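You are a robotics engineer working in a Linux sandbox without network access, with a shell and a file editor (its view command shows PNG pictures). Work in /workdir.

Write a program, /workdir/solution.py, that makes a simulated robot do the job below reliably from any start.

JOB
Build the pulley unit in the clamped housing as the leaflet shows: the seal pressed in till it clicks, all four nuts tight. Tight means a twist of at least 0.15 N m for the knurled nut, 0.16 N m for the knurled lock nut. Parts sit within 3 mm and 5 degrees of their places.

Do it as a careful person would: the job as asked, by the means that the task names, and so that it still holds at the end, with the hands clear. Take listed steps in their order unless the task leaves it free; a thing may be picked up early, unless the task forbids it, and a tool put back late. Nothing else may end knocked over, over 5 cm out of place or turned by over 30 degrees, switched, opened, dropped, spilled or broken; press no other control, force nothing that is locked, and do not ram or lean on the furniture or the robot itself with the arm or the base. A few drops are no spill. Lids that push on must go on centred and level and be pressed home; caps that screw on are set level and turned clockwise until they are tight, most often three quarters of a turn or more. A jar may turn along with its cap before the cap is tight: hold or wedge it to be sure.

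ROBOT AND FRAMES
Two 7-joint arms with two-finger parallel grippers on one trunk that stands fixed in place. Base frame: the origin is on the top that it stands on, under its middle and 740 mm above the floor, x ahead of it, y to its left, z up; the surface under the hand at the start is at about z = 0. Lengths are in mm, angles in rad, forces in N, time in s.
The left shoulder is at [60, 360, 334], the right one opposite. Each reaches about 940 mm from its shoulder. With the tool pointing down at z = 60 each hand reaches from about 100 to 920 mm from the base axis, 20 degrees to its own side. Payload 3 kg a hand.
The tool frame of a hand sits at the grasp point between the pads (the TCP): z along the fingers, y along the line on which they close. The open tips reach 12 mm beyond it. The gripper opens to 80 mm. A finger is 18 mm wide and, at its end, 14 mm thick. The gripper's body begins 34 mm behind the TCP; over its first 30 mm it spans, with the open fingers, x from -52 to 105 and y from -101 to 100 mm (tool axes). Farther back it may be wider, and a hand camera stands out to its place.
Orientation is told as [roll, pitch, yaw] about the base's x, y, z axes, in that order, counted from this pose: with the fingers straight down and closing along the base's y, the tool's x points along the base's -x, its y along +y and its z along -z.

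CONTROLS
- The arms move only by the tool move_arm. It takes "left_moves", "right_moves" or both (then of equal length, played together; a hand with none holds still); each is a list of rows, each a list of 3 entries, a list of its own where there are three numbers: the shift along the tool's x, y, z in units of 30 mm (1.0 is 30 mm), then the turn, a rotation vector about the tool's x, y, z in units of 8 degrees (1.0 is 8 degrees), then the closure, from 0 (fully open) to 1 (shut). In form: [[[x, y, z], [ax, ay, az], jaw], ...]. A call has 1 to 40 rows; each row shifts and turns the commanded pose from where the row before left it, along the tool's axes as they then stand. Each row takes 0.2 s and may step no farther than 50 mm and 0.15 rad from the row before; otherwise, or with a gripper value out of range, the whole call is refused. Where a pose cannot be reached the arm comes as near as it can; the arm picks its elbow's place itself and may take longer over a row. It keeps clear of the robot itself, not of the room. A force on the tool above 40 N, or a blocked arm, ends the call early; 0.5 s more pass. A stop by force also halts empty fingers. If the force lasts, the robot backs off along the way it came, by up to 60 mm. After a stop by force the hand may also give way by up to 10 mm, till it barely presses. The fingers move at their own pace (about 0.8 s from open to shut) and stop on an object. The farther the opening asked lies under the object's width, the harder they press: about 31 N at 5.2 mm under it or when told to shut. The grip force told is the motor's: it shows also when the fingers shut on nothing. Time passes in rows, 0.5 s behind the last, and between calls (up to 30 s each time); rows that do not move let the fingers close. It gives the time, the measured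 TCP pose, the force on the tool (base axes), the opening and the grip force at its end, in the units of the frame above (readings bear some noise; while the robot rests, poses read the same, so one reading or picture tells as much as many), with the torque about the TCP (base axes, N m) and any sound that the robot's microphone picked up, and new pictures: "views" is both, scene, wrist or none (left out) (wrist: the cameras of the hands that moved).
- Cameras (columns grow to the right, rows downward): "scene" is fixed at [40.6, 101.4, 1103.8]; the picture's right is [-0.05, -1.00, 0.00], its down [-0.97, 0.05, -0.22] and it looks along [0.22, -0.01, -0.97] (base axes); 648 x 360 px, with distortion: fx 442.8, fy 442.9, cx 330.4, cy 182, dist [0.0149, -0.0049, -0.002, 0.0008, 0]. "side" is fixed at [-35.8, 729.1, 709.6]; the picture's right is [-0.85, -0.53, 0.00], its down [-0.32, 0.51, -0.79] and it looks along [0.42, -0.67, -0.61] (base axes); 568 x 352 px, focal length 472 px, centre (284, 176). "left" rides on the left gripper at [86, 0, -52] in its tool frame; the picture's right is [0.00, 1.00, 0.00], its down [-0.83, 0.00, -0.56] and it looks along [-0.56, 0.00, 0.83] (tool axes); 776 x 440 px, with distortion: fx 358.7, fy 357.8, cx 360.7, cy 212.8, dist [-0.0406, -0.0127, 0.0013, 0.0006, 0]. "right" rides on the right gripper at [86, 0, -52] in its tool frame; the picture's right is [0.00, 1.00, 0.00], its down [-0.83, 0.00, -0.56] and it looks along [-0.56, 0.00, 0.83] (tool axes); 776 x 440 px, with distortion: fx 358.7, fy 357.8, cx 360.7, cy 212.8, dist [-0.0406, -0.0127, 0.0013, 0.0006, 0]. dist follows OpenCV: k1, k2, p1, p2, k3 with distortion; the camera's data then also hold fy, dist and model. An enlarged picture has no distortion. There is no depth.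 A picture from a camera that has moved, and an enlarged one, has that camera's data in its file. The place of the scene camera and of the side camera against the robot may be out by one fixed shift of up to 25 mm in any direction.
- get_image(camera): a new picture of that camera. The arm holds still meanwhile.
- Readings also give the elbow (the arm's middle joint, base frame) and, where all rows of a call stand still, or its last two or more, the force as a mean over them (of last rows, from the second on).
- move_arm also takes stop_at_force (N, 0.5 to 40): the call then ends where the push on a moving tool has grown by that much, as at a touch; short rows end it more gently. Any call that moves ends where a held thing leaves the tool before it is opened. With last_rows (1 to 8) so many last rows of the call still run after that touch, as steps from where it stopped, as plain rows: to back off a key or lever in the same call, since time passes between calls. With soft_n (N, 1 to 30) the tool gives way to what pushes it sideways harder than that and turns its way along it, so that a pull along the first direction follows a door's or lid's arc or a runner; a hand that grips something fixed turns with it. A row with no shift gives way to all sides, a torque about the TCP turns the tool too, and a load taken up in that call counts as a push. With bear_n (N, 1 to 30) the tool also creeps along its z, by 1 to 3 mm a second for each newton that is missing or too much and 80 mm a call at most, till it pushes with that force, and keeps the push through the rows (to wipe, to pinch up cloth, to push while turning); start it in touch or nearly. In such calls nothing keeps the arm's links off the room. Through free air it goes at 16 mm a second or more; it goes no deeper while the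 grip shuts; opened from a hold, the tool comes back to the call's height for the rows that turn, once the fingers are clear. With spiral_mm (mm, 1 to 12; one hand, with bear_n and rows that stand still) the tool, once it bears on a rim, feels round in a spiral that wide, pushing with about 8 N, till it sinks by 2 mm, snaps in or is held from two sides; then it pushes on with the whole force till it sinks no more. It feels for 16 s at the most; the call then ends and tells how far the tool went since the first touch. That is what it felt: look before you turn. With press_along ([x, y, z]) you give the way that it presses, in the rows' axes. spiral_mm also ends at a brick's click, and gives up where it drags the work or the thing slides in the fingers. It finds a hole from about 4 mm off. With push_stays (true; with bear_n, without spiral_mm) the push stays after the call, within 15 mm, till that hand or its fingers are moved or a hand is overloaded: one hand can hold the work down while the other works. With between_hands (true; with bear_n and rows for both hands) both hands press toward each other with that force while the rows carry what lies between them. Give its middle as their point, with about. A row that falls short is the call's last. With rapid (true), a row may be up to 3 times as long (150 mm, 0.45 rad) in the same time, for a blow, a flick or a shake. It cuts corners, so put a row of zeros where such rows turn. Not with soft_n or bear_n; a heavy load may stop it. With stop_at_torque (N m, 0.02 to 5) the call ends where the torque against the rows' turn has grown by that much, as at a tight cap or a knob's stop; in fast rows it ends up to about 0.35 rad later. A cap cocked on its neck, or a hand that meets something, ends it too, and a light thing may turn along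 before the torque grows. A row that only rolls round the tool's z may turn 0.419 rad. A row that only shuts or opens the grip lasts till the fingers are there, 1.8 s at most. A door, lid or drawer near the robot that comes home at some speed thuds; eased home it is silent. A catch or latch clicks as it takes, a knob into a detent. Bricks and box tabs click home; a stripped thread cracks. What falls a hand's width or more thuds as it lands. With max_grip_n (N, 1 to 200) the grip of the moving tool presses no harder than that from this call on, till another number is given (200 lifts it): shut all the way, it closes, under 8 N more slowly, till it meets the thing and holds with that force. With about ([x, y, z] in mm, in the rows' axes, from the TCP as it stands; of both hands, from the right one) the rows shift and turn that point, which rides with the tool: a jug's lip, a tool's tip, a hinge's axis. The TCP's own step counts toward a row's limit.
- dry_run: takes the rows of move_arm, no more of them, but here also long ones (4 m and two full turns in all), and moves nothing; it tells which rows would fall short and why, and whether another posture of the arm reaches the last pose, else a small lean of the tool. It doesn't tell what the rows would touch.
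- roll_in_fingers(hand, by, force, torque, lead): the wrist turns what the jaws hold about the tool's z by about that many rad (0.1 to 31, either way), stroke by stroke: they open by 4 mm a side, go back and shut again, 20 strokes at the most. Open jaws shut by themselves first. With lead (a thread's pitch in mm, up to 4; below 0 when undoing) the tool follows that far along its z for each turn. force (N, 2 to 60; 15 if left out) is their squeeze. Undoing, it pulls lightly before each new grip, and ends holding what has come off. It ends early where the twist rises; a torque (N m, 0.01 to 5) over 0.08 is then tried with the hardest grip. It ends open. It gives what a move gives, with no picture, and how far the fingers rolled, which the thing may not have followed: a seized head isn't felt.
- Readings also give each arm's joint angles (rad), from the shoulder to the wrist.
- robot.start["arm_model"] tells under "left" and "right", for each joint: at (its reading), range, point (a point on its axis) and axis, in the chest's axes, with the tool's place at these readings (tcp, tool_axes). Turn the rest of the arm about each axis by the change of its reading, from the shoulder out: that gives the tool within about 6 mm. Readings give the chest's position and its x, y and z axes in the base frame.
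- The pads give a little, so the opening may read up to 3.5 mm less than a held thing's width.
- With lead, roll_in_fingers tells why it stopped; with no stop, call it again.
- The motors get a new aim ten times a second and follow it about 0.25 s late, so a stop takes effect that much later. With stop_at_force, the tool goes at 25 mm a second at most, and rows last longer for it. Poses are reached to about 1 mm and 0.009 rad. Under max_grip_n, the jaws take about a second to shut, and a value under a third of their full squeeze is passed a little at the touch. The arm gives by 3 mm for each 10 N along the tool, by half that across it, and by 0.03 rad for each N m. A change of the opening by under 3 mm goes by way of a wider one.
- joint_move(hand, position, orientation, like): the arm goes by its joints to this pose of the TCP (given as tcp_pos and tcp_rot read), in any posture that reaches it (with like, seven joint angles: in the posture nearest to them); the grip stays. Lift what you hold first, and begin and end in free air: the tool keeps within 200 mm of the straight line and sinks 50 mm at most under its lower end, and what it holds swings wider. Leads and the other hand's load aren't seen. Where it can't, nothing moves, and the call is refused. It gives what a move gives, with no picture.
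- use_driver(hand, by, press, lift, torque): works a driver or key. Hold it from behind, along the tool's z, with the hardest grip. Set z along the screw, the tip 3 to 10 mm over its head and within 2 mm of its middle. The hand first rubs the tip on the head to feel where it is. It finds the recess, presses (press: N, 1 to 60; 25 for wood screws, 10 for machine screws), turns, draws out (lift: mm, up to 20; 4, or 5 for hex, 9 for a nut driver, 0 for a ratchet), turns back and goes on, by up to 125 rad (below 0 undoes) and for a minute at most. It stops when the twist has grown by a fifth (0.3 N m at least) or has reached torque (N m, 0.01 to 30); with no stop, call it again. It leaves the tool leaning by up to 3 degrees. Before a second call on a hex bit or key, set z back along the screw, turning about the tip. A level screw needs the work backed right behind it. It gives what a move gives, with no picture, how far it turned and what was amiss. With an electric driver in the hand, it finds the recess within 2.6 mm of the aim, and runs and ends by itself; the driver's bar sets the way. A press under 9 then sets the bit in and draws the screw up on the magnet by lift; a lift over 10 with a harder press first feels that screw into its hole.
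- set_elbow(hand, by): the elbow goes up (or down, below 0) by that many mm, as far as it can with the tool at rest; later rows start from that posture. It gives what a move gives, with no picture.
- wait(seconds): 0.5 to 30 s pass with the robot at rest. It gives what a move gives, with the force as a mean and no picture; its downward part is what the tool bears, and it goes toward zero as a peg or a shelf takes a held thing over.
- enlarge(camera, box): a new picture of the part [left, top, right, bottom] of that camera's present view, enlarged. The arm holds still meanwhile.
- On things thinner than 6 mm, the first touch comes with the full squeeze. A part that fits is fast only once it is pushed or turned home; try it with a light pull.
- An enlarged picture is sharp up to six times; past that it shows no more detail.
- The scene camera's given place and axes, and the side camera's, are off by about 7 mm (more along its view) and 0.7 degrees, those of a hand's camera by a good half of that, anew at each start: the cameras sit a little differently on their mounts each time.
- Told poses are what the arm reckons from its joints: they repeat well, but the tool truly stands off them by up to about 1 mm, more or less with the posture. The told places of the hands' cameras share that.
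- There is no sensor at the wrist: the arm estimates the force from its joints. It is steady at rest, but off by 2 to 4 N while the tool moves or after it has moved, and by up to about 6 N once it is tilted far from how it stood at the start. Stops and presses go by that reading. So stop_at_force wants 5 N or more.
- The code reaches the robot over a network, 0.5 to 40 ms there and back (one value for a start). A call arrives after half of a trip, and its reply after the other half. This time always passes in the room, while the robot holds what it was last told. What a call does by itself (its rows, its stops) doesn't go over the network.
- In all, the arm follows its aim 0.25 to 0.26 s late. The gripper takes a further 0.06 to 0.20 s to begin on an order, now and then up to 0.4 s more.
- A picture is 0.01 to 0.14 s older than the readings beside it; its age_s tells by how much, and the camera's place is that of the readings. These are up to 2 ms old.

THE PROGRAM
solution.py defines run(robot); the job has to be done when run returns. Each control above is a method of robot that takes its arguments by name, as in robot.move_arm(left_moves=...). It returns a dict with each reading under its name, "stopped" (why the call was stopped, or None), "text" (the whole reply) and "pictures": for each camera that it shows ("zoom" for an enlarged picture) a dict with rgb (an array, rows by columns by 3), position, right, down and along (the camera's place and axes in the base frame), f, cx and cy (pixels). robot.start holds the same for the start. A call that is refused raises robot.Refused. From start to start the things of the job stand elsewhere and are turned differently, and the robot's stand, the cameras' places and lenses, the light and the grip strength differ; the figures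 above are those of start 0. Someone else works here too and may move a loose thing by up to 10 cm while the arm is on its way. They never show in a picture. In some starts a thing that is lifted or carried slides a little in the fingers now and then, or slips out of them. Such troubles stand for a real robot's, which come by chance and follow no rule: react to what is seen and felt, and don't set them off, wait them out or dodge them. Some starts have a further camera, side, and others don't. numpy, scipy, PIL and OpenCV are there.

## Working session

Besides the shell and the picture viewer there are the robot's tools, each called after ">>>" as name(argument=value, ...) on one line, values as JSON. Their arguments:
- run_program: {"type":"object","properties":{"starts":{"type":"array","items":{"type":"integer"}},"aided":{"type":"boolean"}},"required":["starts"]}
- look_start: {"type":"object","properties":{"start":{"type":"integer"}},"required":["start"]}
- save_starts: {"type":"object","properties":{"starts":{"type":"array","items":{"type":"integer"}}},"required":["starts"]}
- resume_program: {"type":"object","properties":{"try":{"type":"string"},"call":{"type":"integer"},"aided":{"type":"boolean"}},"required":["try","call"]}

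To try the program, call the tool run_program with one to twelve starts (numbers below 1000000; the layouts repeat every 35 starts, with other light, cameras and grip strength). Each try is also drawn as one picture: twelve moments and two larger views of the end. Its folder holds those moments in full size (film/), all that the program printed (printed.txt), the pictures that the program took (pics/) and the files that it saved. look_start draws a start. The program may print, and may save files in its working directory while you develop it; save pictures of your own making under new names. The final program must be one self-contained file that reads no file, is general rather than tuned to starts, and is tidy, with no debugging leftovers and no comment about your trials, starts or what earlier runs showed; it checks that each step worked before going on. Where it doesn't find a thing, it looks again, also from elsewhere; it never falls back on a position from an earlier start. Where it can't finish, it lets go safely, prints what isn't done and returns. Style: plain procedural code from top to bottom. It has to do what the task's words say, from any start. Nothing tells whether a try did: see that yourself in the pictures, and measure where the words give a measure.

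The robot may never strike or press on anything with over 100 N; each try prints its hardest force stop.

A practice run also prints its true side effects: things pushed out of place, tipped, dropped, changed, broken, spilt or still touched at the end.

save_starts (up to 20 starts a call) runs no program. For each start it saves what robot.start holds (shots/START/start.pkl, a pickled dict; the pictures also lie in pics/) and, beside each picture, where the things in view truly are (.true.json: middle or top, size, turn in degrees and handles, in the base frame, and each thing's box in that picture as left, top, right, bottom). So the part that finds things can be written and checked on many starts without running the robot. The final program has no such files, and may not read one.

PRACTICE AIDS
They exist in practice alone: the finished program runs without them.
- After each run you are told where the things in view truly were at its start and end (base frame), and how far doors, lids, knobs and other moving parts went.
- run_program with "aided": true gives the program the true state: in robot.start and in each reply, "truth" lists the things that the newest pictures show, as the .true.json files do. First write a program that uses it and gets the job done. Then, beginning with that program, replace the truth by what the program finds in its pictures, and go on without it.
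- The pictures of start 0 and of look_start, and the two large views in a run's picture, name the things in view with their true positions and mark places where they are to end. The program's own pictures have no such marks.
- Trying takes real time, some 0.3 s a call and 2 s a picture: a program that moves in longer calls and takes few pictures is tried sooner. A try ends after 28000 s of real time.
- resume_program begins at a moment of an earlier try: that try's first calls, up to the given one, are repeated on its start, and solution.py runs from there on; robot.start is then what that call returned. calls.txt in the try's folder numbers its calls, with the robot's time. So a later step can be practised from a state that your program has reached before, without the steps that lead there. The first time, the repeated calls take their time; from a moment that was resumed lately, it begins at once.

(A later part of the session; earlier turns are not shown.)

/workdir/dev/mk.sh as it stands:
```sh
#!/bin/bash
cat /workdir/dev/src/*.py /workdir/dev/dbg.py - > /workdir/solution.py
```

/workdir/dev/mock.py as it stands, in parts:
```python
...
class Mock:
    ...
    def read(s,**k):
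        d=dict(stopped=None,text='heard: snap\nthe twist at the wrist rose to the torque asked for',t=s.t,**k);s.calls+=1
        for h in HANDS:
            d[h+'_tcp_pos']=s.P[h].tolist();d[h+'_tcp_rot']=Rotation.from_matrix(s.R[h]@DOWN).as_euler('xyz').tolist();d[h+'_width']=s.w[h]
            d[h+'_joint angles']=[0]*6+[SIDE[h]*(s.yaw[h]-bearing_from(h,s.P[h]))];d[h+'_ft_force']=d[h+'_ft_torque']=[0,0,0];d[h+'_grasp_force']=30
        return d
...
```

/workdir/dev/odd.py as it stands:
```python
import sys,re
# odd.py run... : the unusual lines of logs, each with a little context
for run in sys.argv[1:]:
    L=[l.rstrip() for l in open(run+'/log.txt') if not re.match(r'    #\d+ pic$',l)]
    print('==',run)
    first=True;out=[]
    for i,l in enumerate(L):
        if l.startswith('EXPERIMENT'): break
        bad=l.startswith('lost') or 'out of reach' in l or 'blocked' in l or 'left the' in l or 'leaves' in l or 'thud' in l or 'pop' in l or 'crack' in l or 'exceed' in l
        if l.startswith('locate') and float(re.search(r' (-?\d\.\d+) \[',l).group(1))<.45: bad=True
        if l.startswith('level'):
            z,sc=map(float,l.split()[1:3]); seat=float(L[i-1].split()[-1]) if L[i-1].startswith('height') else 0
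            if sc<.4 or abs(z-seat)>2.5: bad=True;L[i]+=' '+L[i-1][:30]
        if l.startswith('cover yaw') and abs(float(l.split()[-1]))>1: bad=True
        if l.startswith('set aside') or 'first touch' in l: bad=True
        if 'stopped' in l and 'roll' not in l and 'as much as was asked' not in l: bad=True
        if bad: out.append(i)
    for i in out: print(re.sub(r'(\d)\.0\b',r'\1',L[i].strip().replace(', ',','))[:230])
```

View /workdir/tmp/close239.png

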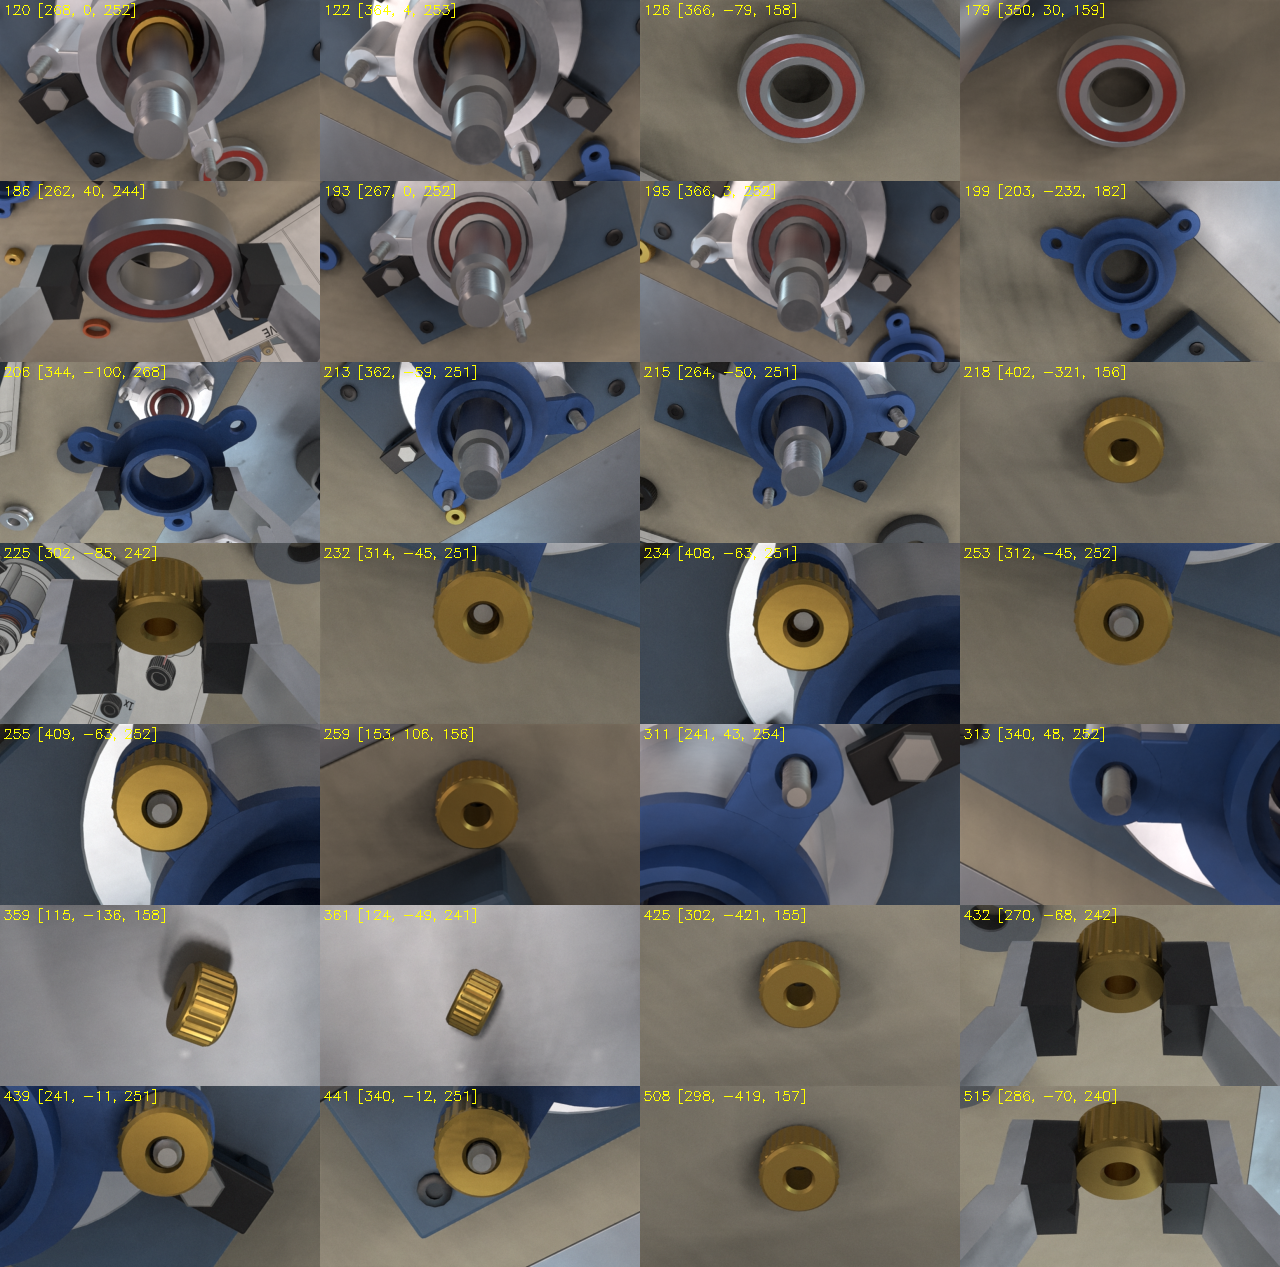

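View /workdir/tmp/close.png

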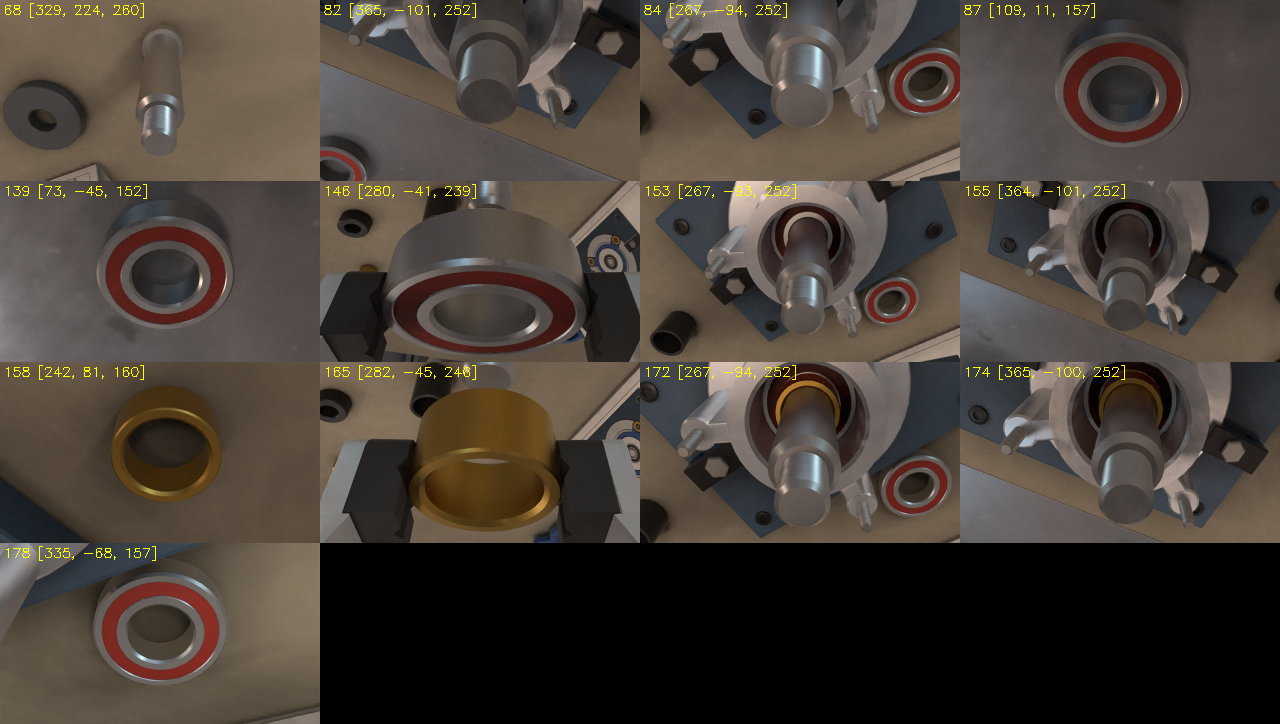

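```bash
cd /workdir; dev/mk.sh </dev/null; python -c "import ast;ast.parse(open('solution.py').read())"
```

```text
(no output)
```

>>> run_program(starts=[231,237,239], aided=false)

```text
start 231: the program ran to its end; ended at 1205 s after 412 calls; force stops 0; side effects: none; picture: runs/045_start231/film.png
truly, at the start (base frame, mm): shaft middle [533.0, 244.0, 73.0], turned 124.0 degrees; ball bearing middle [225.0, 125.0, 8.0], turned -76.0 degrees; ball bearing middle [426.0, 306.0, 8.0], turned -176.0 degrees; brass spacer middle [458.0, -17.0, 8.0], turned -133.0 degrees; blue cover middle [401.0, -235.0, 12.0], turned -13.0 degrees; black sleeve middle [225.0, -307.0, 18.0], turned 160.0 degrees; belt pulley middle [289.0, 393.0, 10.0], turned 122.0 degrees; knurled nut middle [286.0, -386.0, 6.0], turned -106.0 degrees; knurled nut middle [304.0, -152.0, 6.0], turned -92.0 degrees; knurled nut middle [376.0, -346.0, 6.0], turned -29.0 degrees; shaft seal middle [253.0, -221.0, 5.0], turned -66.0 degrees; knurled lock nut middle [357.0, -493.0, 7.0], turned -45.0 degrees; leaflet middle [646.0, -35.0, 133.0], turned -85.0 degrees; shaft holder middle [420.0, 149.0, 8.0], turned -90.0 degrees
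truly, at the end (base frame, mm): shaft middle [315.0, -26.0, 85.0], turned -2.0 degrees; ball bearing middle [315.0, -26.0, 44.0], turned 142.0 degrees; brass spacer middle [315.0, -26.0, 59.0], turned -126.0 degrees; blue cover middle [309.0, -16.0, 95.0], turned 30.0 degrees; black sleeve middle [315.0, -26.0, 100.0], turned -151.0 degrees; belt pulley middle [315.0, -26.0, 128.0], turned 51.0 degrees; knurled nut middle [290.0, -69.0, 101.0], turned 176.0 degrees; knurled nut middle [290.0, 17.0, 101.0], turned -92.0 degrees; knurled nut middle [365.0, -26.0, 101.0], turned 0.0 degrees; shaft seal middle [315.0, -26.0, 105.0], turned -38.0 degrees; knurled lock nut middle [315.0, -26.0, 146.0], turned 46.0 degrees; shaft holder middle [420.0, 149.0, 8.0], turned -90.0 degrees
The pulley unit is built.

start 237: the program ran to its end; ended at 1220 s after 495 calls; force stops 0; side effects: none; picture: runs/045_start237/film.png
truly, at the start (base frame, mm): shaft middle [476.0, 230.0, 73.0], turned -179.0 degrees; ball bearing middle [219.0, 121.0, 8.0], turned 159.0 degrees; ball bearing middle [386.0, 391.0, 8.0], turned -87.0 degrees; brass spacer middle [424.0, 70.0, 8.0], turned 0.0 degrees; blue cover middle [363.0, -147.0, 12.0], turned -108.0 degrees; black sleeve middle [192.0, -104.0, 18.0], turned 65.0 degrees; belt pulley middle [539.0, 368.0, 10.0], turned -179.0 degrees; knurled nut middle [405.0, -21.0, 6.0], turned -165.0 degrees; knurled nut middle [171.0, -11.0, 6.0], turned -11.0 degrees; knurled nut middle [249.0, -246.0, 6.0], turned -114.0 degrees; shaft seal middle [424.0, 173.0, 5.0], turned -10.0 degrees; knurled lock nut middle [520.0, -274.0, 7.0], turned -78.0 degrees; leaflet middle [626.0, 50.0, 133.0], turned -95.0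 degrees; shaft holder middle [420.0, 249.0, 8.0], turned -90.0 degrees
truly, at the end (base frame, mm): shaft middle [315.0, 74.0, 85.0], turned 90.0 degrees; ball bearing middle [315.0, 74.0, 75.0], turned -151.0 degrees; ball bearing middle [315.0, 74.0, 44.0], turned -139.0 degrees; brass spacer middle [315.0, 74.0, 59.0], turned -3.0 degrees; blue cover middle [327.0, 74.0, 95.0], turned -89.0 degrees; black sleeve middle [315.0, 74.0, 100.0], turned 66.0 degrees; belt pulley middle [315.0, 74.0, 128.0], turned 126.0 degrees; knurled nut middle [290.0, 117.0, 101.0], turned 68.0 degrees; knurled nut middle [365.0, 74.0, 101.0], turned -73.0 degrees; knurled nut middle [290.0, 31.0, 101.0], turned -12.0 degrees; shaft seal middle [315.0, 74.0, 105.0], turned 68.0 degrees; knurled lock nut middle [315.0, 74.0, 146.0], turned -8.0 degrees; shaft holder middle [420.0, 249.0, 8.0], turned -90.0 degrees
The pulley unit is built.

start 239: the program ran to its end; ended at 1162 s after 443 calls; force stops 0; side effects: none; picture: runs/045_start239/film.png
truly, at the start (base frame, mm): shaft middle [225.0, 249.0, 73.0], turned -148.0 degrees; ball bearing middle [264.0, 162.0, 8.0], turned -28.0 degrees; ball bearing middle [435.0, -28.0, 8.0], turned 168.0 degrees; brass spacer middle [458.0, 72.0, 8.0], turned -34.0 degrees; blue cover middle [257.0, -198.0, 12.0], turned -159.0 degrees; black sleeve middle [422.0, -196.0, 18.0], turned 60.0 degrees; belt pulley middle [518.0, 366.0, 10.0], turned -64.0 degrees; knurled nut middle [229.0, 69.0, 6.0], turned 1.0 degrees; knurled nut middle [313.0, -301.0, 6.0], turned -125.0 degrees; knurled nut middle [489.0, -309.0, 6.0], turned -27.0 degrees; shaft seal middle [485.0, -385.0, 5.0], turned -134.0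 degrees; knurled lock nut middle [473.0, -127.0, 7.0], turned -171.0 degrees; leaflet middle [619.0, -28.0, 133.0], turned -92.0 degrees; shaft holder middle [420.0, 149.0, 8.0], turned -90.0 degrees
truly, at the end (base frame, mm): shaft middle [315.0, -26.0, 85.0], turned -179.0 degrees; ball bearing middle [315.0, -26.0, 44.0], turned -35.0 degrees; ball bearing middle [315.0, -26.0, 75.0], turned 179.0 degrees; brass spacer middle [315.0, -26.0, 59.0], turned -48.0 degrees; blue cover middle [327.0, -26.0, 95.0], turned -91.0 degrees; black sleeve middle [315.0, -26.0, 100.0], turned 96.0 degrees; belt pulley middle [315.0, -26.0, 128.0], turned -114.0 degrees; knurled nut middle [290.0, -69.0, 101.0], turned -70.0 degrees; knurled nut middle [290.0, 17.0, 101.0], turned -97.0 degrees; knurled nut middle [365.0, -26.0, 101.0], turned -20.0 degrees; shaft seal middle [315.0, -26.0, 105.0], turned -85.0 degrees; knurled lock nut middle [315.0, -26.0, 146.0], turned -137.0 degrees; shaft holder middle [420.0, 149.0, 8.0], turned -90.0 degrees
The pulley unit is built.
```

```bash
cd /workdir; python dev/odd.py runs/045_start231 runs/045_start237 runs/045_start239 </dev/null | cut -c1-260; grep -A1 "^height bearing" runs/045_start231/log.txt; grep -h "force on the tool passed" runs/0[23]*/log.txt | cut -c1-200 | head -20
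```

```text
== runs/045_start231
locate shaft 0.42 [530.81,243.09,-0.01,0] 0.53 [0.56,1.34,-0.01]
#76 126 move l [313.3,-26.4,134.7,-2.46,0.01] F[-2.1,-0.4,-4.7] T0 w24.8/23.5 stopped in row 29 (left hand): the torque grew by the amount asked; the commanded pose is now the measured one
level 85.5 0.48 [0,0,85.5] height sleeve 82.5
== runs/045_start237
#76 122 move l [315.3,74.8,133.4,-1.95,0.01] F[-0.4,0.7,-4.2] T0.1 w24.8/41.6 stopped in row 22 (left hand): the torque grew by the amount asked; the commanded pose is now the measured one
#201 499 move r [290,115.9,115.1,1.41,-0.01] F[0,0.1,0] T-0.07 w17.8/41.7 the right tool went since the first touch: [0,-0.1,-0.1] stopped in row 2 (right hand): it sank and bears again,or is held from two sides; the commanded pos
#384 1020 move r [459.6,-88.4,210.7,0.63,0] F[2.9,-1.2,1] T-0.18 w0/29.3 heard: thud stopped in row 12 (right hand): the held thing left the tool; the commanded pose is now the measured one
lost or askew lock nut
== runs/045_start239
#76 116 move l [317,-27,136.4,-1.23,0.45] F[0,-0.8,-3.9] T0.02 w24.6/44.7 stopped in row 5 (left hand): the torque grew by the amount asked; the commanded pose is now the measured one
#197 489 move l [229.7,68.5,108.4,-0.35,0] F[-1.4,0.4,0] T0.16 w0/34.5 stopped in row 3 (left hand): the held thing left the tool; the commanded pose is now the measured one
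lost or askew nut
height bearing 36.5
level 35.5 0.56 [0.5, 0.0, 35.5]
--
height bearing 67.5
level 65.5 0.59 [0.25, -0.25, 65.5]
    #460 1213 move r [314.3, -125.7, 154.5, 0.22, -0.0] F[0.4, -1.6, 0.5] w31.0/26.2 stopped in row 8 (right hand): the force on the tool passed its limit at 40 N (the readings are from after the stop
    #461 1217 move r [315.0, -126.3, 153.6, 1.3, 0.0] F[-1.4, 0.1, 3.0] w31.0/26.0 heard: pop stopped in row 14 (right hand): the force on the tool passed its limit at 40 N (the readings are from afte
    #390 996 move r [313.9, -127.6, 154.0, 1.17, 0.01] F[-3.2, 0.0, 1.6] w30.6/32.0 heard: pop stopped in row 6 (right hand): the force on the tool passed its limit at 40 N (the readings are from afte
    #342 980 move r [315.1, -126.1, 153.6, 0.72, 0.0] F[-0.6, -1.5, 0.8] w31.3/30.0 heard: pop stopped in row 7 (right hand): the force on the tool passed its limit at 40 N (the readings are from afte
    #427 1288 move r [314.4, 25.0, 153.8, 1.15, 0.0] F[1.1, 0.5, -0.5] w30.7/29.1 stopped in row 6 (right hand): the force on the tool passed its limit at 40 N (the readings are from after the stop); 
    #430 1299 move r [315.2, 24.2, 154.0, 1.18, -0.0] F[0.3, -0.1, 1.0] w30.9/29.1 stopped in row 6 (right hand): the force on the tool passed its limit at 40 N (the readings are from after the stop);
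    #443 1068 move r [314.4, -126.9, 152.6, 1.38, 0.01] F[0.7, -4.7, 0.7] w30.4/37.7 stopped in row 5 (right hand): the force on the tool passed its limit at 40 N (the readings are from after the stop
    #445 1076 move r [315.1, -126.3, 154.3, 0.52, 0.0] F[0.7, -2.6, 0.1] w30.4/37.8 stopped in row 17 (right hand): the force on the tool passed its limit at 40 N (the readings are from after the stop
    #345 1010 move r [315.4, -125.4, 153.6, 0.76, 0.0] F[-0.9, 0.7, -0.1] w31.0/25.1 heard: pop stopped in row 7 (right hand): the force on the tool passed its limit at 40 N (the readings are from aft
    #212 394 move r [365.6, -125.3, 107.3, 0.76, 0.02] F[-0.4, -0.4, -1.0] T0.09 w17.9/35.5 the right tool went since the first touch: [1.1, 0.3, -14.2] stopped in row 2 (right hand): the force on the
    #209 821 move r [239.2, 88.6, 25.6, 4.36, 0.08] F[-0.1, -0.3, -1.7] T0.02 w33.2/0.5 stopped in row 2 (right hand): the force on the tool passed its limit at 40 N (the readings are from after the s
    #211 825 move r [238.2, 89.7, 34.8, 4.36, 0.09] F[-0.6, 0.0, 0.3] T0.08 w41.2/0.1 stopped in row 2 (right hand): the force on the tool passed its limit at 40 N (the readings are from after the sto
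    #232 836 move r [272.1, 70.2, 79.8, 3.91, 0.13] F[0.8, 0.9, 1.1] T0.23 w80.0/0.0 stopped in row 6 (right hand): the force on the tool passed its limit at 40 N (the readings are from after the stop
    #237 837 move r [275.7, 74.1, 86.1, 3.86, 0.13] F[1.3, 0.0, -0.9] T0.11 w80.0/0.1 stopped in row 3 (right hand): the force on the tool passed its limit at 60 N (the readings are from after the sto
    #242 838 move r [278.7, 74.1, 89.3, 3.83, 0.14] F[1.1, 0.3, -0.5] T0.21 w80.0/0.0 stopped in row 2 (right hand): the force on the tool passed its limit at 40 N (the readings are from after the sto
    #247 840 move r [286.8, 71.2, 99.2, 3.77, 0.16] F[0.2, -0.4, -0.1] T0.22 w80.0/0.0 stopped in row 3 (right hand): the force on the tool passed its limit at 40 N (the readings are from after the st
```

```bash
cd /workdir; python dev/final.py </dev/null; cp solution.py dev/final_v7.py; cp -r dev/src dev/src_v7; grep -n "log(\|dump(\|experiment\|open(" solution.py
```

```text
lines 1051 longest 120
unused top {'run'}
move UNDEFINED {'twist', 'rest', 'pace'}
match unused {'score'}
421:            off = (np.log([r / g, b / g, g / 100]) - LOOKS[kind][1:]) / [.25, .3, 1]
```

>>> run_program(starts=[242,243,244,245,246,247,248,249,250,251,252,253], aided=false)

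```text
start 242: the program ran to its end; ended at 1602 s after 582 calls; force stops 0; side effects: none; picture: runs/046_start242/film.png
truly, at the start (base frame, mm): shaft middle [182.0, 176.0, 73.0], turned 21.0 degrees; ball bearing middle [440.0, 321.0, 8.0], turned -60.0 degrees; ball bearing middle [282.0, 224.0, 8.0], turned -77.0 degrees; brass spacer middle [455.0, -62.0, 8.0], turned 29.0 degrees; blue cover middle [136.0, -135.0, 12.0], turned -58.0 degrees; black sleeve middle [460.0, -396.0, 18.0], turned 0.0 degrees; belt pulley middle [241.0, 380.0, 10.0], turned 110.0 degrees; knurled nut middle [274.0, -328.0, 6.0], turned 51.0 degrees; knurled nut middle [383.0, -233.0, 6.0], turned 179.0 degrees; knurled nut middle [339.0, -214.0, 6.0], turned 147.0 degrees; shaft seal middle [341.0, 104.0, 5.0], turned 116.0 degrees; knurled lock nut middle [322.0, -412.0, 7.0], turned 84.0 degrees; leaflet middle [602.0, -30.0, 133.0], turned -87.0 degrees; shaft holder middle [420.0, 149.0, 8.0], turned -90.0 degrees
truly, at the end (base frame, mm): shaft middle [315.0, -26.0, 85.0], turned 1.0 degrees; ball bearing middle [315.0, -26.0, 44.0], turned -113.0 degrees; ball bearing middle [315.0, -26.0, 75.0], turned -95.0 degrees; brass spacer middle [315.0, -26.0, 59.0], turned 42.0 degrees; blue cover middle [328.0, -26.0, 95.0], turned -90.0 degrees; black sleeve middle [315.0, -26.0, 100.0], turned 67.0 degrees; belt pulley middle [315.0, -26.0, 128.0], turned 41.0 degrees; knurled nut middle [290.0, -69.0, 101.0], turned -47.0 degrees; knurled nut middle [365.0, -26.0, 101.0], turned -174.0 degrees; knurled nut middle [290.0, 17.0, 101.0], turned 171.0 degrees; shaft seal middle [315.0, -26.0, 105.0], turned 138.0 degrees; knurled lock nut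 middle [315.0, -26.0, 146.0], turned 110.0 degrees; shaft holder middle [420.0, 149.0, 8.0], turned -90.0 degrees
The pulley unit is built.

start 243: the program ran to its end; ended at 1158 s after 393 calls; force stops 0; side effects: none; picture: runs/046_start243/film.png
truly, at the start (base frame, mm): shaft middle [322.0, 128.0, 73.0], turned -120.0 degrees; ball bearing middle [413.0, -153.0, 8.0], turned 152.0 degrees; ball bearing middle [167.0, 39.0, 8.0], turned 177.0 degrees; brass spacer middle [417.0, 348.0, 8.0], turned -108.0 degrees; blue cover middle [165.0, -146.0, 12.0], turned -48.0 degrees; black sleeve middle [276.0, -337.0, 18.0], turned 71.0 degrees; belt pulley middle [365.0, 258.0, 10.0], turned 99.0 degrees; knurled nut middle [399.0, -5.0, 6.0], turned 58.0 degrees; knurled nut middle [478.0, -446.0, 6.0], turned 81.0 degrees; knurled nut middle [346.0, -368.0, 6.0], turned 47.0 degrees; shaft seal middle [418.0, -346.0, 5.0], turned 20.0 degrees; knurled lock nut middle [342.0, -292.0, 7.0], turned 159.0 degrees; leaflet middle [583.0, -5.0, 133.0], turned -86.0 degrees; shaft holder middle [420.0, 149.0, 8.0], turned -90.0 degrees
truly, at the end (base frame, mm): shaft middle [315.0, -26.0, 85.0], turned -179.0 degrees; ball bearing middle [315.0, -26.0, 75.0], turned -156.0 degrees; ball bearing middle [315.0, -26.0, 44.0], turned -163.0 degrees; brass spacer middle [315.0, -26.0, 59.0], turned -159.0 degrees; blue cover middle [309.0, -15.0, 95.0], turned 30.0 degrees; black sleeve middle [315.0, -26.0, 100.0], turned 126.0 degrees; belt pulley middle [315.0, -26.0, 128.0], turned 58.0 degrees; knurled nut middle [290.0, -69.0, 101.0], turned -132.0 degrees; knurled nut middle [365.0, -26.0, 101.0], turned 108.0 degrees;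 knurled nut middle [290.0, 17.0, 101.0], turned 95.0 degrees; shaft seal middle [315.0, -26.0, 105.0], turned 65.0 degrees; knurled lock nut middle [315.0, -26.0, 146.0], turned -156.0 degrees; shaft holder middle [420.0, 149.0, 8.0], turned -90.0 degrees
The pulley unit is built.

start 244: the program ran to its end; ended at 1162 s after 441 calls; force stops 0; side effects: none; picture: runs/046_start244/film.png
truly, at the start (base frame, mm): shaft middle [378.0, -238.0, 73.0], turned 179.0 degrees; ball bearing middle [436.0, 185.0, 8.0], turned -85.0 degrees; ball bearing middle [429.0, -56.0, 8.0], turned -31.0 degrees; brass spacer middle [464.0, -158.0, 8.0], turned 152.0 degrees; blue cover middle [228.0, -374.0, 12.0], turned 171.0 degrees; black sleeve middle [312.0, -252.0, 18.0], turned 70.0 degrees; belt pulley middle [116.0, 134.0, 10.0], turned 70.0 degrees; knurled nut middle [351.0, -448.0, 6.0], turned -25.0 degrees; knurled nut middle [395.0, -309.0, 6.0], turned -44.0 degrees; knurled nut middle [446.0, -285.0, 6.0], turned -39.0 degrees; shaft seal middle [127.0, -132.0, 5.0], turned 146.0 degrees; knurled lock nut middle [414.0, -485.0, 7.0], turned -150.0 degrees; leaflet middle [629.0, -168.0, 133.0], turned -88.0 degrees; shaft holder middle [420.0, 49.0, 8.0], turned -90.0 degrees
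truly, at the end (base frame, mm): shaft middle [315.0, -126.0, 85.0], turned -92.0 degrees; ball bearing middle [315.0, -126.0, 44.0], turned -134.0 degrees; ball bearing middle [315.0, -126.0, 75.0], turned 7.0 degrees; brass spacer middle [315.0, -126.0, 59.0], turned 159.0 degrees; blue cover middle [328.0, -126.0, 95.0], turned -90.0 degrees; black sleeve middle [315.0, -126.0, 100.0], turned 36.0 degrees; belt pulley middle [315.0, -126.0, 128.0], turned 22.0 degrees; knurled nut middle [290.0, -169.0, 101.0], turned 57.0 degrees; knurled nut middle [365.0, -126.0, 101.0], turned -46.0 degrees; knurled nut middle [290.0, -83.0, 101.0], turned 5.0 degrees; shaft seal middle [315.0, -126.0, 105.0], turned 171.0 degrees; knurled lock nut middle [315.0, -126.0, 146.0], turned -81.0 degrees
The pulley unit is built.

start 245: the program ran to its end; ended at 1131 s after 389 calls; force stops 0; side effects: none; picture: runs/046_start245/film.png
truly, at the start (base frame, mm): shaft middle [441.0, 30.0, 73.0], turned -3.0 degrees; ball bearing middle [328.0, 198.0, 8.0], turned 32.0 degrees; ball bearing middle [329.0, 318.0, 8.0], turned -62.0 degrees; brass spacer middle [447.0, 383.0, 8.0], turned -171.0 degrees; blue cover middle [199.0, -194.0, 12.0], turned 51.0 degrees; black sleeve middle [376.0, -437.0, 18.0], turned 154.0 degrees; belt pulley middle [218.0, 205.0, 10.0], turned 134.0 degrees; knurled nut middle [393.0, -210.0, 6.0], turned 105.0 degrees; knurled nut middle [370.0, -118.0, 6.0], turned 27.0 degrees; knurled nut middle [363.0, -73.0, 6.0], turned 175.0 degrees; shaft seal middle [505.0, -275.0, 5.0], turned 173.0 degrees; knurled lock nut middle [453.0, -73.0, 7.0], turned -37.0 degrees; leaflet middle [651.0, 146.0, 133.0], turned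 -84.0 degrees; shaft holder middle [420.0, 249.0, 8.0], turned -90.0 degrees
truly, at the end (base frame, mm): shaft middle [315.0, 74.0, 85.0], turned -90.0 degrees; ball bearing middle [315.0, 74.0, 75.0], turned 58.0 degrees; ball bearing middle [315.0, 74.0, 44.0], turned -106.0 degrees; brass spacer middle [316.0, 74.0, 59.0], turned 135.0 degrees; blue cover middle [309.0, 64.0, 95.0], turned 150.0 degrees; black sleeve middle [315.0, 74.0, 100.0], turned -116.0 degrees; belt pulley middle [316.0, 74.0, 128.0], turned 105.0 degrees; knurled nut middle [365.0, 74.0, 101.0], turned 93.0 degrees; knurled nut middle [290.0, 117.0, 101.0], turned 14.0 degrees; knurled nut middle [290.0, 31.0, 101.0], turned -78.0 degrees; shaft seal middle [315.0, 74.0, 105.0], turned -144.0 degrees; knurled lock nut middle [315.0, 74.0, 146.0], turned -3.0 degrees; shaft holder middle [420.0, 249.0, 8.0], turned -90.0 degrees
The pulley unit is built.

start 246: the program ran to its end; ended at 1282 s after 548 calls; force stops 0; side effects: none; picture: runs/046_start246/film.png
truly, at the start (base frame, mm): shaft middle [171.0, -111.0, 73.0], turned 173.0 degrees; ball bearing middle [139.0, 207.0, 8.0], turned 85.0 degrees; ball bearing middle [294.0, 197.0, 8.0], turned 90.0 degrees; brass spacer middle [308.0, 23.0, 8.0], turned -133.0 degrees; blue cover middle [338.0, -277.0, 12.0], turned -57.0 degrees; black sleeve middle [465.0, -262.0, 18.0], turned 17.0 degrees; belt pulley middle [292.0, 320.0, 10.0], turned -100.0 degrees; knurled nut middle [212.0, -233.0, 6.0], turned -86.0 degrees; knurled nut middle [407.0, -439.0, 6.0], turned 159.0 degrees; knurled nut middle [446.0, -397.0, 6.0], turned -9.0 degrees; shaft seal middle [224.0, -482.0, 5.0], turned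 -13.0 degrees; knurled lock nut middle [560.0, -417.0, 7.0], turned -175.0 degrees; leaflet middle [644.0, -139.0, 133.0], turned -84.0 degrees; shaft holder middle [420.0, 49.0, 8.0], turned -90.0 degrees
truly, at the end (base frame, mm): shaft middle [315.0, -126.0, 85.0], turned -179.0 degrees; ball bearing middle [315.0, -126.0, 75.0], turned 90.0 degrees; ball bearing middle [315.0, -126.0, 44.0], turned 70.0 degrees; brass spacer middle [316.0, -126.0, 59.0], turned -148.0 degrees; blue cover middle [327.0, -126.0, 95.0], turned -89.0 degrees; black sleeve middle [315.0, -126.0, 100.0], turned 60.0 degrees; belt pulley middle [315.0, -126.0, 128.0], turned -153.0 degrees; knurled nut middle [290.0, -169.0, 101.0], turned 173.0 degrees; knurled nut middle [290.0, -83.0, 101.0], turned -156.0 degrees; knurled nut middle [365.0, -126.0, 101.0], turned 16.0 degrees; shaft seal middle [315.0, -126.0, 105.0], turned 81.0 degrees; knurled lock nut middle [315.0, -126.0, 146.0], turned -120.0 degrees
The pulley unit is built.

start 247: the program ran to its end; ended at 1176 s after 444 calls; force stops 0; side effects: none; picture: runs/046_start247/film.png
truly, at the start (base frame, mm): shaft middle [402.0, -14.0, 73.0], turned -168.0 degrees; ball bearing middle [253.0, 214.0, 8.0], turned -58.0 degrees; ball bearing middle [370.0, 81.0, 8.0], turned 0.0 degrees; brass spacer middle [388.0, 295.0, 8.0], turned 85.0 degrees; blue cover middle [121.0, -90.0, 12.0], turned 116.0 degrees; black sleeve middle [424.0, -96.0, 18.0], turned -169.0 degrees; belt pulley middle [365.0, 419.0, 10.0], turned -70.0 degrees; knurled nut middle [379.0, -147.0, 6.0], turned 9.0 degrees; knurled nut middle [220.0, -87.0, 6.0], turned 66.0 degrees; knurled nut middle [282.0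, -383.0, 6.0], turned 178.0 degrees; shaft seal middle [295.0, -113.0, 5.0], turned 2.0 degrees; knurled lock nut middle [328.0, -331.0, 7.0], turned 31.0 degrees; leaflet middle [583.0, 50.0, 133.0], turned -83.0 degrees; shaft holder middle [370.0, 199.0, 8.0], turned -90.0 degrees
truly, at the end (base frame, mm): shaft middle [265.0, 24.0, 85.0], turned -89.0 degrees; ball bearing middle [265.0, 24.0, 75.0], turned -50.0 degrees; ball bearing middle [265.0, 24.0, 44.0], turned 88.0 degrees; brass spacer middle [265.0, 24.0, 59.0], turned 37.0 degrees; blue cover middle [259.0, 13.0, 95.0], turned 150.0 degrees; black sleeve middle [265.0, 24.0, 100.0], turned -136.0 degrees; belt pulley middle [265.0, 24.0, 128.0], turned -136.0 degrees; knurled nut middle [315.0, 24.0, 101.0], turned -11.0 degrees; knurled nut middle [240.0, 67.0, 101.0], turned 42.0 degrees; knurled nut middle [240.0, -19.0, 101.0], turned -18.0 degrees; shaft seal middle [265.0, 24.0, 105.0], turned -7.0 degrees; knurled lock nut middle [265.0, 24.0, 146.0], turned 95.0 degrees; shaft holder middle [370.0, 199.0, 8.0], turned -90.0 degrees
The pulley unit is built.

start 248: the program ran to its end; ended at 475 s after 455 calls; force stops 0; side effects: none; picture: runs/046_start248/film.png
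truly, at the start (base frame, mm): shaft middle [357.0, 42.0, 73.0], turned -38.0 degrees; ball bearing middle [458.0, -68.0, 8.0], turned -43.0 degrees; ball bearing middle [493.0, 180.0, 8.0], turned -158.0 degrees; brass spacer middle [206.0, 0.0, 8.0], turned -11.0 degrees; blue cover middle [210.0, -297.0, 12.0], turned -111.0 degrees; black sleeve middle [361.0, -281.0, 18.0], turned 138.0 degrees; belt pulley middle [158.0, 244.0, 10.0], turned -90.0 degrees; knurled nut middle [415.0, -247.0, 6.0], turned 93.0 degrees; knurled nut middle [246.0, -474.0, 6.0], turned -71.0 degrees; knurled nut middle [544.0, -515.0, 6.0], turned 1.0 degrees; shaft seal middle [411.0, -165.0, 5.0], turned 144.0 degrees; knurled lock nut middle [464.0, -299.0, 7.0], turned 124.0 degrees; leaflet middle [642.0, -209.0, 133.0], turned -83.0 degrees; shaft holder middle [420.0, 49.0, 8.0], turned -90.0 degrees
truly, at the end (base frame, mm): shaft middle [294.0, -272.0, 14.0], turned -97.0 degrees; ball bearing middle [458.0, -68.0, 8.0], turned -43.0 degrees; ball bearing middle [493.0, 180.0, 8.0], turned -158.0 degrees; brass spacer middle [206.0, 0.0, 8.0], turned -11.0 degrees; blue cover middle [205.0, -305.0, 12.0], turned -117.0 degrees; black sleeve middle [366.0, -305.0, 18.0], turned 162.0 degrees; belt pulley middle [158.0, 244.0, 10.0], turned -90.0 degrees; knurled nut middle [415.0, -247.0, 6.0], turned 93.0 degrees; knurled nut middle [246.0, -474.0, 6.0], turned -71.0 degrees; knurled nut middle [544.0, -515.0, 6.0], turned 1.0 degrees; shaft seal middle [411.0, -165.0, 5.0], turned 144.0 degrees; knurled lock nut middle [464.0, -299.0, 7.0], turned 124.0 degrees; leaflet middle [642.0, -209.0, 133.0], turned -83.0 degrees
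Not done: the shaft cannot be found or picked up. Parts not fitted: shaft, bearing, spacer, cover, nut, seal, sleeve, pulley, lock nut.

start 249: the program ran to its end; ended at 1107 s after 389 calls; force stops 0; side effects: none; picture: runs/046_start249/film.png
truly, at the start (base frame, mm): shaft middle [222.0, -32.0, 73.0], turned 136.0 degrees; ball bearing middle [319.0, 449.0, 8.0], turned 11.0 degrees; ball bearing middle [412.0, -69.0, 8.0], turned 150.0 degrees; brass spacer middle [276.0, 260.0, 8.0], turned 105.0 degrees; blue cover middle [317.0, -368.0, 12.0], turned -88.0 degrees; black sleeve middle [472.0, -257.0, 18.0], turned 49.0 degrees; belt pulley middle [399.0, 252.0, 10.0], turned -48.0 degrees; knurled nut middle [206.0, -193.0, 6.0], turned -83.0 degrees; knurled nut middle [406.0, -336.0, 6.0], turned -60.0 degrees; knurled nut middle [284.0, -262.0, 6.0], turned 142.0 degrees; shaft seal middle [333.0, -148.0, 5.0], turned 167.0 degrees; knurled lock nut middle [220.0, -115.0, 7.0], turned -95.0 degrees; leaflet middle [649.0, -51.0, 133.0], turned -83.0 degrees; shaft holder middle [420.0, 149.0, 8.0], turned -90.0 degrees
truly, at the end (base frame, mm): shaft middle [315.0, -26.0, 85.0], turned 180.0 degrees; ball bearing middle [315.0, -26.0, 44.0], turned -71.0 degrees; ball bearing middle [315.0, -26.0, 75.0], turned 26.0 degrees; brass spacer middle [315.0, -26.0, 59.0], turned 64.0 degrees; blue cover middle [327.0, -26.0, 95.0], turned -90.0 degrees; black sleeve middle [315.0, -26.0, 100.0], turned 93.0 degrees; belt pulley middle [315.0, -26.0, 128.0], turned -92.0 degrees; knurled nut middle [290.0, -69.0, 101.0], turned -123.0 degrees; knurled nut middle [365.0, -26.0, 101.0], turned -45.0 degrees; knurled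 nut middle [290.0, 17.0, 101.0], turned 155.0 degrees; shaft seal middle [315.0, -26.0, 105.0], turned 147.0 degrees; knurled lock nut middle [315.0, -26.0, 146.0], turned -48.0 degrees; shaft holder middle [420.0, 149.0, 8.0], turned -90.0 degrees
The pulley unit is built.

start 250: the program ran to its end; ended at 1615 s after 745 calls; force stops 0; side effects: none; picture: runs/046_start250/film.png
truly, at the start (base frame, mm): shaft middle [401.0, 59.0, 73.0], turned 175.0 degrees; ball bearing middle [434.0, 233.0, 8.0], turned 81.0 degrees; ball bearing middle [226.0, 136.0, 8.0], turned 166.0 degrees; brass spacer middle [296.0, 297.0, 8.0], turned 79.0 degrees; blue cover middle [264.0, -183.0, 12.0], turned 168.0 degrees; black sleeve middle [309.0, 116.0, 18.0], turned 90.0 degrees; belt pulley middle [338.0, 206.0, 10.0], turned -93.0 degrees; knurled nut middle [516.0, -388.0, 6.0], turned 21.0 degrees; knurled nut middle [349.0, -308.0, 6.0], turned 45.0 degrees; knurled nut middle [437.0, -88.0, 6.0], turned -33.0 degrees; shaft seal middle [453.0, -301.0, 5.0], turned -168.0 degrees; knurled lock nut middle [406.0, -360.0, 7.0], turned 14.0 degrees; leaflet middle [640.0, -4.0, 133.0], turned -80.0 degrees; shaft holder middle [420.0, 149.0, 8.0], turned -90.0 degrees
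truly, at the end (base frame, mm): shaft middle [315.0, -26.0, 85.0], turned 89.0 degrees; ball bearing middle [315.0, -26.0, 75.0], turned 70.0 degrees; ball bearing middle [315.0, -26.0, 44.0], turned 169.0 degrees; brass spacer middle [315.0, -26.0, 59.0], turned 43.0 degrees; blue cover middle [309.0, -37.0, 95.0], turned 150.0 degrees; black sleeve middle [315.0, -26.0, 100.0], turned 70.0 degrees; belt pulley middle [315.0, -26.0, 128.0], turned -128.0 degrees; knurled nut middle [365.0, -26.0, 101.0], turned 43.0 degrees; knurled nut middle [290.0, -69.0, 101.0], turned -173.0 degrees; knurled nut middle [290.0, 17.0, 101.0], turned -18.0 degrees; shaft seal middle [315.0, -26.0, 105.0], turned -129.0 degrees; knurled lock nut middle [315.0, -26.0, 146.0], turned 72.0 degrees; shaft holder middle [420.0, 149.0, 8.0], turned -90.0 degrees
The pulley unit is built.

start 251: the program ran to its end; ended at 1150 s after 443 calls; force stops 0; side effects: none; picture: runs/046_start251/film.png
truly, at the start (base frame, mm): shaft middle [459.0, 348.0, 73.0], turned 72.0 degrees; ball bearing middle [418.0, 66.0, 8.0], turned 84.0 degrees; ball bearing middle [261.0, 409.0, 8.0], turned 93.0 degrees; brass spacer middle [206.0, 92.0, 8.0], turned -82.0 degrees; blue cover middle [149.0, -155.0, 12.0], turned -50.0 degrees; black sleeve middle [359.0, -224.0, 18.0], turned 2.0 degrees; belt pulley middle [235.0, 192.0, 10.0], turned 138.0 degrees; knurled nut middle [201.0, -484.0, 6.0], turned -27.0 degrees; knurled nut middle [416.0, -171.0, 6.0], turned 120.0 degrees; knurled nut middle [351.0, -326.0, 6.0], turned -42.0 degrees; shaft seal middle [439.0, -340.0, 5.0], turned -156.0 degrees; knurled lock nut middle [399.0, -477.0, 7.0], turned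 -155.0 degrees; leaflet middle [600.0, 49.0, 133.0], turned -84.0 degrees; shaft holder middle [420.0, 149.0, 8.0], turned -90.0 degrees
truly, at the end (base frame, mm): shaft middle [315.0, -26.0, 85.0], turned 0.0 degrees; ball bearing middle [315.0, -26.0, 44.0], turned 159.0 degrees; ball bearing middle [315.0, -26.0, 75.0], turned 31.0 degrees; brass spacer middle [315.0, -26.0, 59.0], turned -82.0 degrees; blue cover middle [309.0, -15.0, 95.0], turned 30.0 degrees; black sleeve middle [315.0, -26.0, 100.0], turned 31.0 degrees; belt pulley middle [315.0, -26.0, 128.0], turned 112.0 degrees; knurled nut middle [290.0, -69.0, 101.0], turned -56.0 degrees; knurled nut middle [365.0, -26.0, 101.0], turned 129.0 degrees; knurled nut middle [290.0, 17.0, 101.0], turned -17.0 degrees; shaft seal middle [315.0, -26.0, 105.0], turned -112.0 degrees; knurled lock nut middle [315.0, -26.0, 146.0], turned -77.0 degrees; shaft holder middle [420.0, 149.0, 8.0], turned -90.0 degrees
The pulley unit is built.

start 252: the program ran to its end; ended at 1194 s after 446 calls; force stops 0; side effects: none; picture: runs/046_start252/film.png
truly, at the start (base frame, mm): shaft middle [312.0, 175.0, 73.0], turned -41.0 degrees; ball bearing middle [389.0, 314.0, 8.0], turned 165.0 degrees; ball bearing middle [417.0, 110.0, 8.0], turned 60.0 degrees; brass spacer middle [198.0, 137.0, 8.0], turned 124.0 degrees; blue cover middle [321.0, -140.0, 12.0], turned 131.0 degrees; black sleeve middle [263.0, -386.0, 18.0], turned 161.0 degrees; belt pulley middle [297.0, 478.0, 10.0], turned -45.0 degrees; knurled nut middle [461.0, -158.0, 6.0], turned -146.0 degrees; knurled nut middle [478.0, -348.0, 6.0], turned 67.0 degrees; knurled nut middle [287.0, -285.0, 6.0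], turned 153.0 degrees; shaft seal middle [450.0, -79.0, 5.0], turned 103.0 degrees; knurled lock nut middle [473.0, -226.0, 7.0], turned 100.0 degrees; leaflet middle [635.0, 64.0, 133.0], turned -96.0 degrees; shaft holder middle [420.0, 199.0, 8.0], turned -90.0 degrees
truly, at the end (base frame, mm): shaft middle [315.0, 24.0, 85.0], turned -91.0 degrees; ball bearing middle [315.0, 24.0, 44.0], turned 127.0 degrees; ball bearing middle [315.0, 24.0, 75.0], turned 157.0 degrees; brass spacer middle [315.0, 24.0, 59.0], turned 77.0 degrees; blue cover middle [309.0, 14.0, 95.0], turned 149.0 degrees; black sleeve middle [315.0, 24.0, 100.0], turned -129.0 degrees; belt pulley middle [315.0, 24.0, 128.0], turned -152.0 degrees; knurled nut middle [290.0, 67.0, 101.0], turned -88.0 degrees; knurled nut middle [365.0, 24.0, 101.0], turned 73.0 degrees; knurled nut middle [290.0, -19.0, 101.0], turned -63.0 degrees; shaft seal middle [315.0, 24.0, 105.0], turned 117.0 degrees; knurled lock nut middle [315.0, 24.0, 146.0], turned 145.0 degrees; shaft holder middle [420.0, 199.0, 8.0], turned -90.0 degrees
The pulley unit is built.

start 253: the program ran to its end; ended at 1193 s after 446 calls; force stops 0; side effects: none; picture: runs/046_start253/film.png
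truly, at the start (base frame, mm): shaft middle [280.0, 221.0, 73.0], turned -74.0 degrees; ball bearing middle [536.0, 224.0, 8.0], turned 85.0 degrees; ball bearing middle [325.0, 94.0, 8.0], turned 14.0 degrees; brass spacer middle [444.0, 246.0, 8.0], turned 104.0 degrees; blue cover middle [218.0, -214.0, 12.0], turned -27.0 degrees; black sleeve middle [321.0, -357.0, 18.0], turned -118.0 degrees; belt pulley middle [143.0, 90.0, 10.0], turned 113.0 degrees; knurled nut middle [496.0, -468.0, 6.0], turned -42.0 degrees; knurled nut middle [429.0, -252.0, 6.0], turned 65.0 degrees; knurled nut middle [322.0, -266.0, 6.0], turned -109.0 degrees; shaft seal middle [410.0, -366.0, 5.0], turned 26.0 degrees; knurled lock nut middle [402.0, -460.0, 7.0], turned -3.0 degrees; leaflet middle [583.0, -91.0, 133.0], turned -87.0 degrees; shaft holder middle [420.0, 99.0, 8.0], turned -90.0 degrees
truly, at the end (base frame, mm): shaft middle [315.0, -76.0, 85.0], turned -92.0 degrees; ball bearing middle [315.0, -76.0, 75.0], turned 69.0 degrees; ball bearing middle [315.0, -76.0, 44.0], turned -1.0 degrees; brass spacer middle [315.0, -76.0, 59.0], turned 66.0 degrees; blue cover middle [309.0, -65.0, 95.0], turned 30.0 degrees; black sleeve middle [315.0, -76.0, 100.0], turned -66.0 degrees; belt pulley middle [315.0, -76.0, 128.0], turned 74.0 degrees; knurled nut middle [290.0, -33.0, 101.0], turned 41.0 degrees; knurled nut middle [365.0, -76.0, 101.0], turned 66.0 degrees; knurled nut middle [290.0, -119.0, 101.0], turned 12.0 degrees; shaft seal middle [315.0, -76.0, 105.0], turned 101.0 degrees; knurled lock nut middle [315.0, -76.0, 146.0], turned 73.0 degrees; shaft holder middle [420.0, 99.0, 8.0], turned -90.0 degrees
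The pulley unit is built.
```

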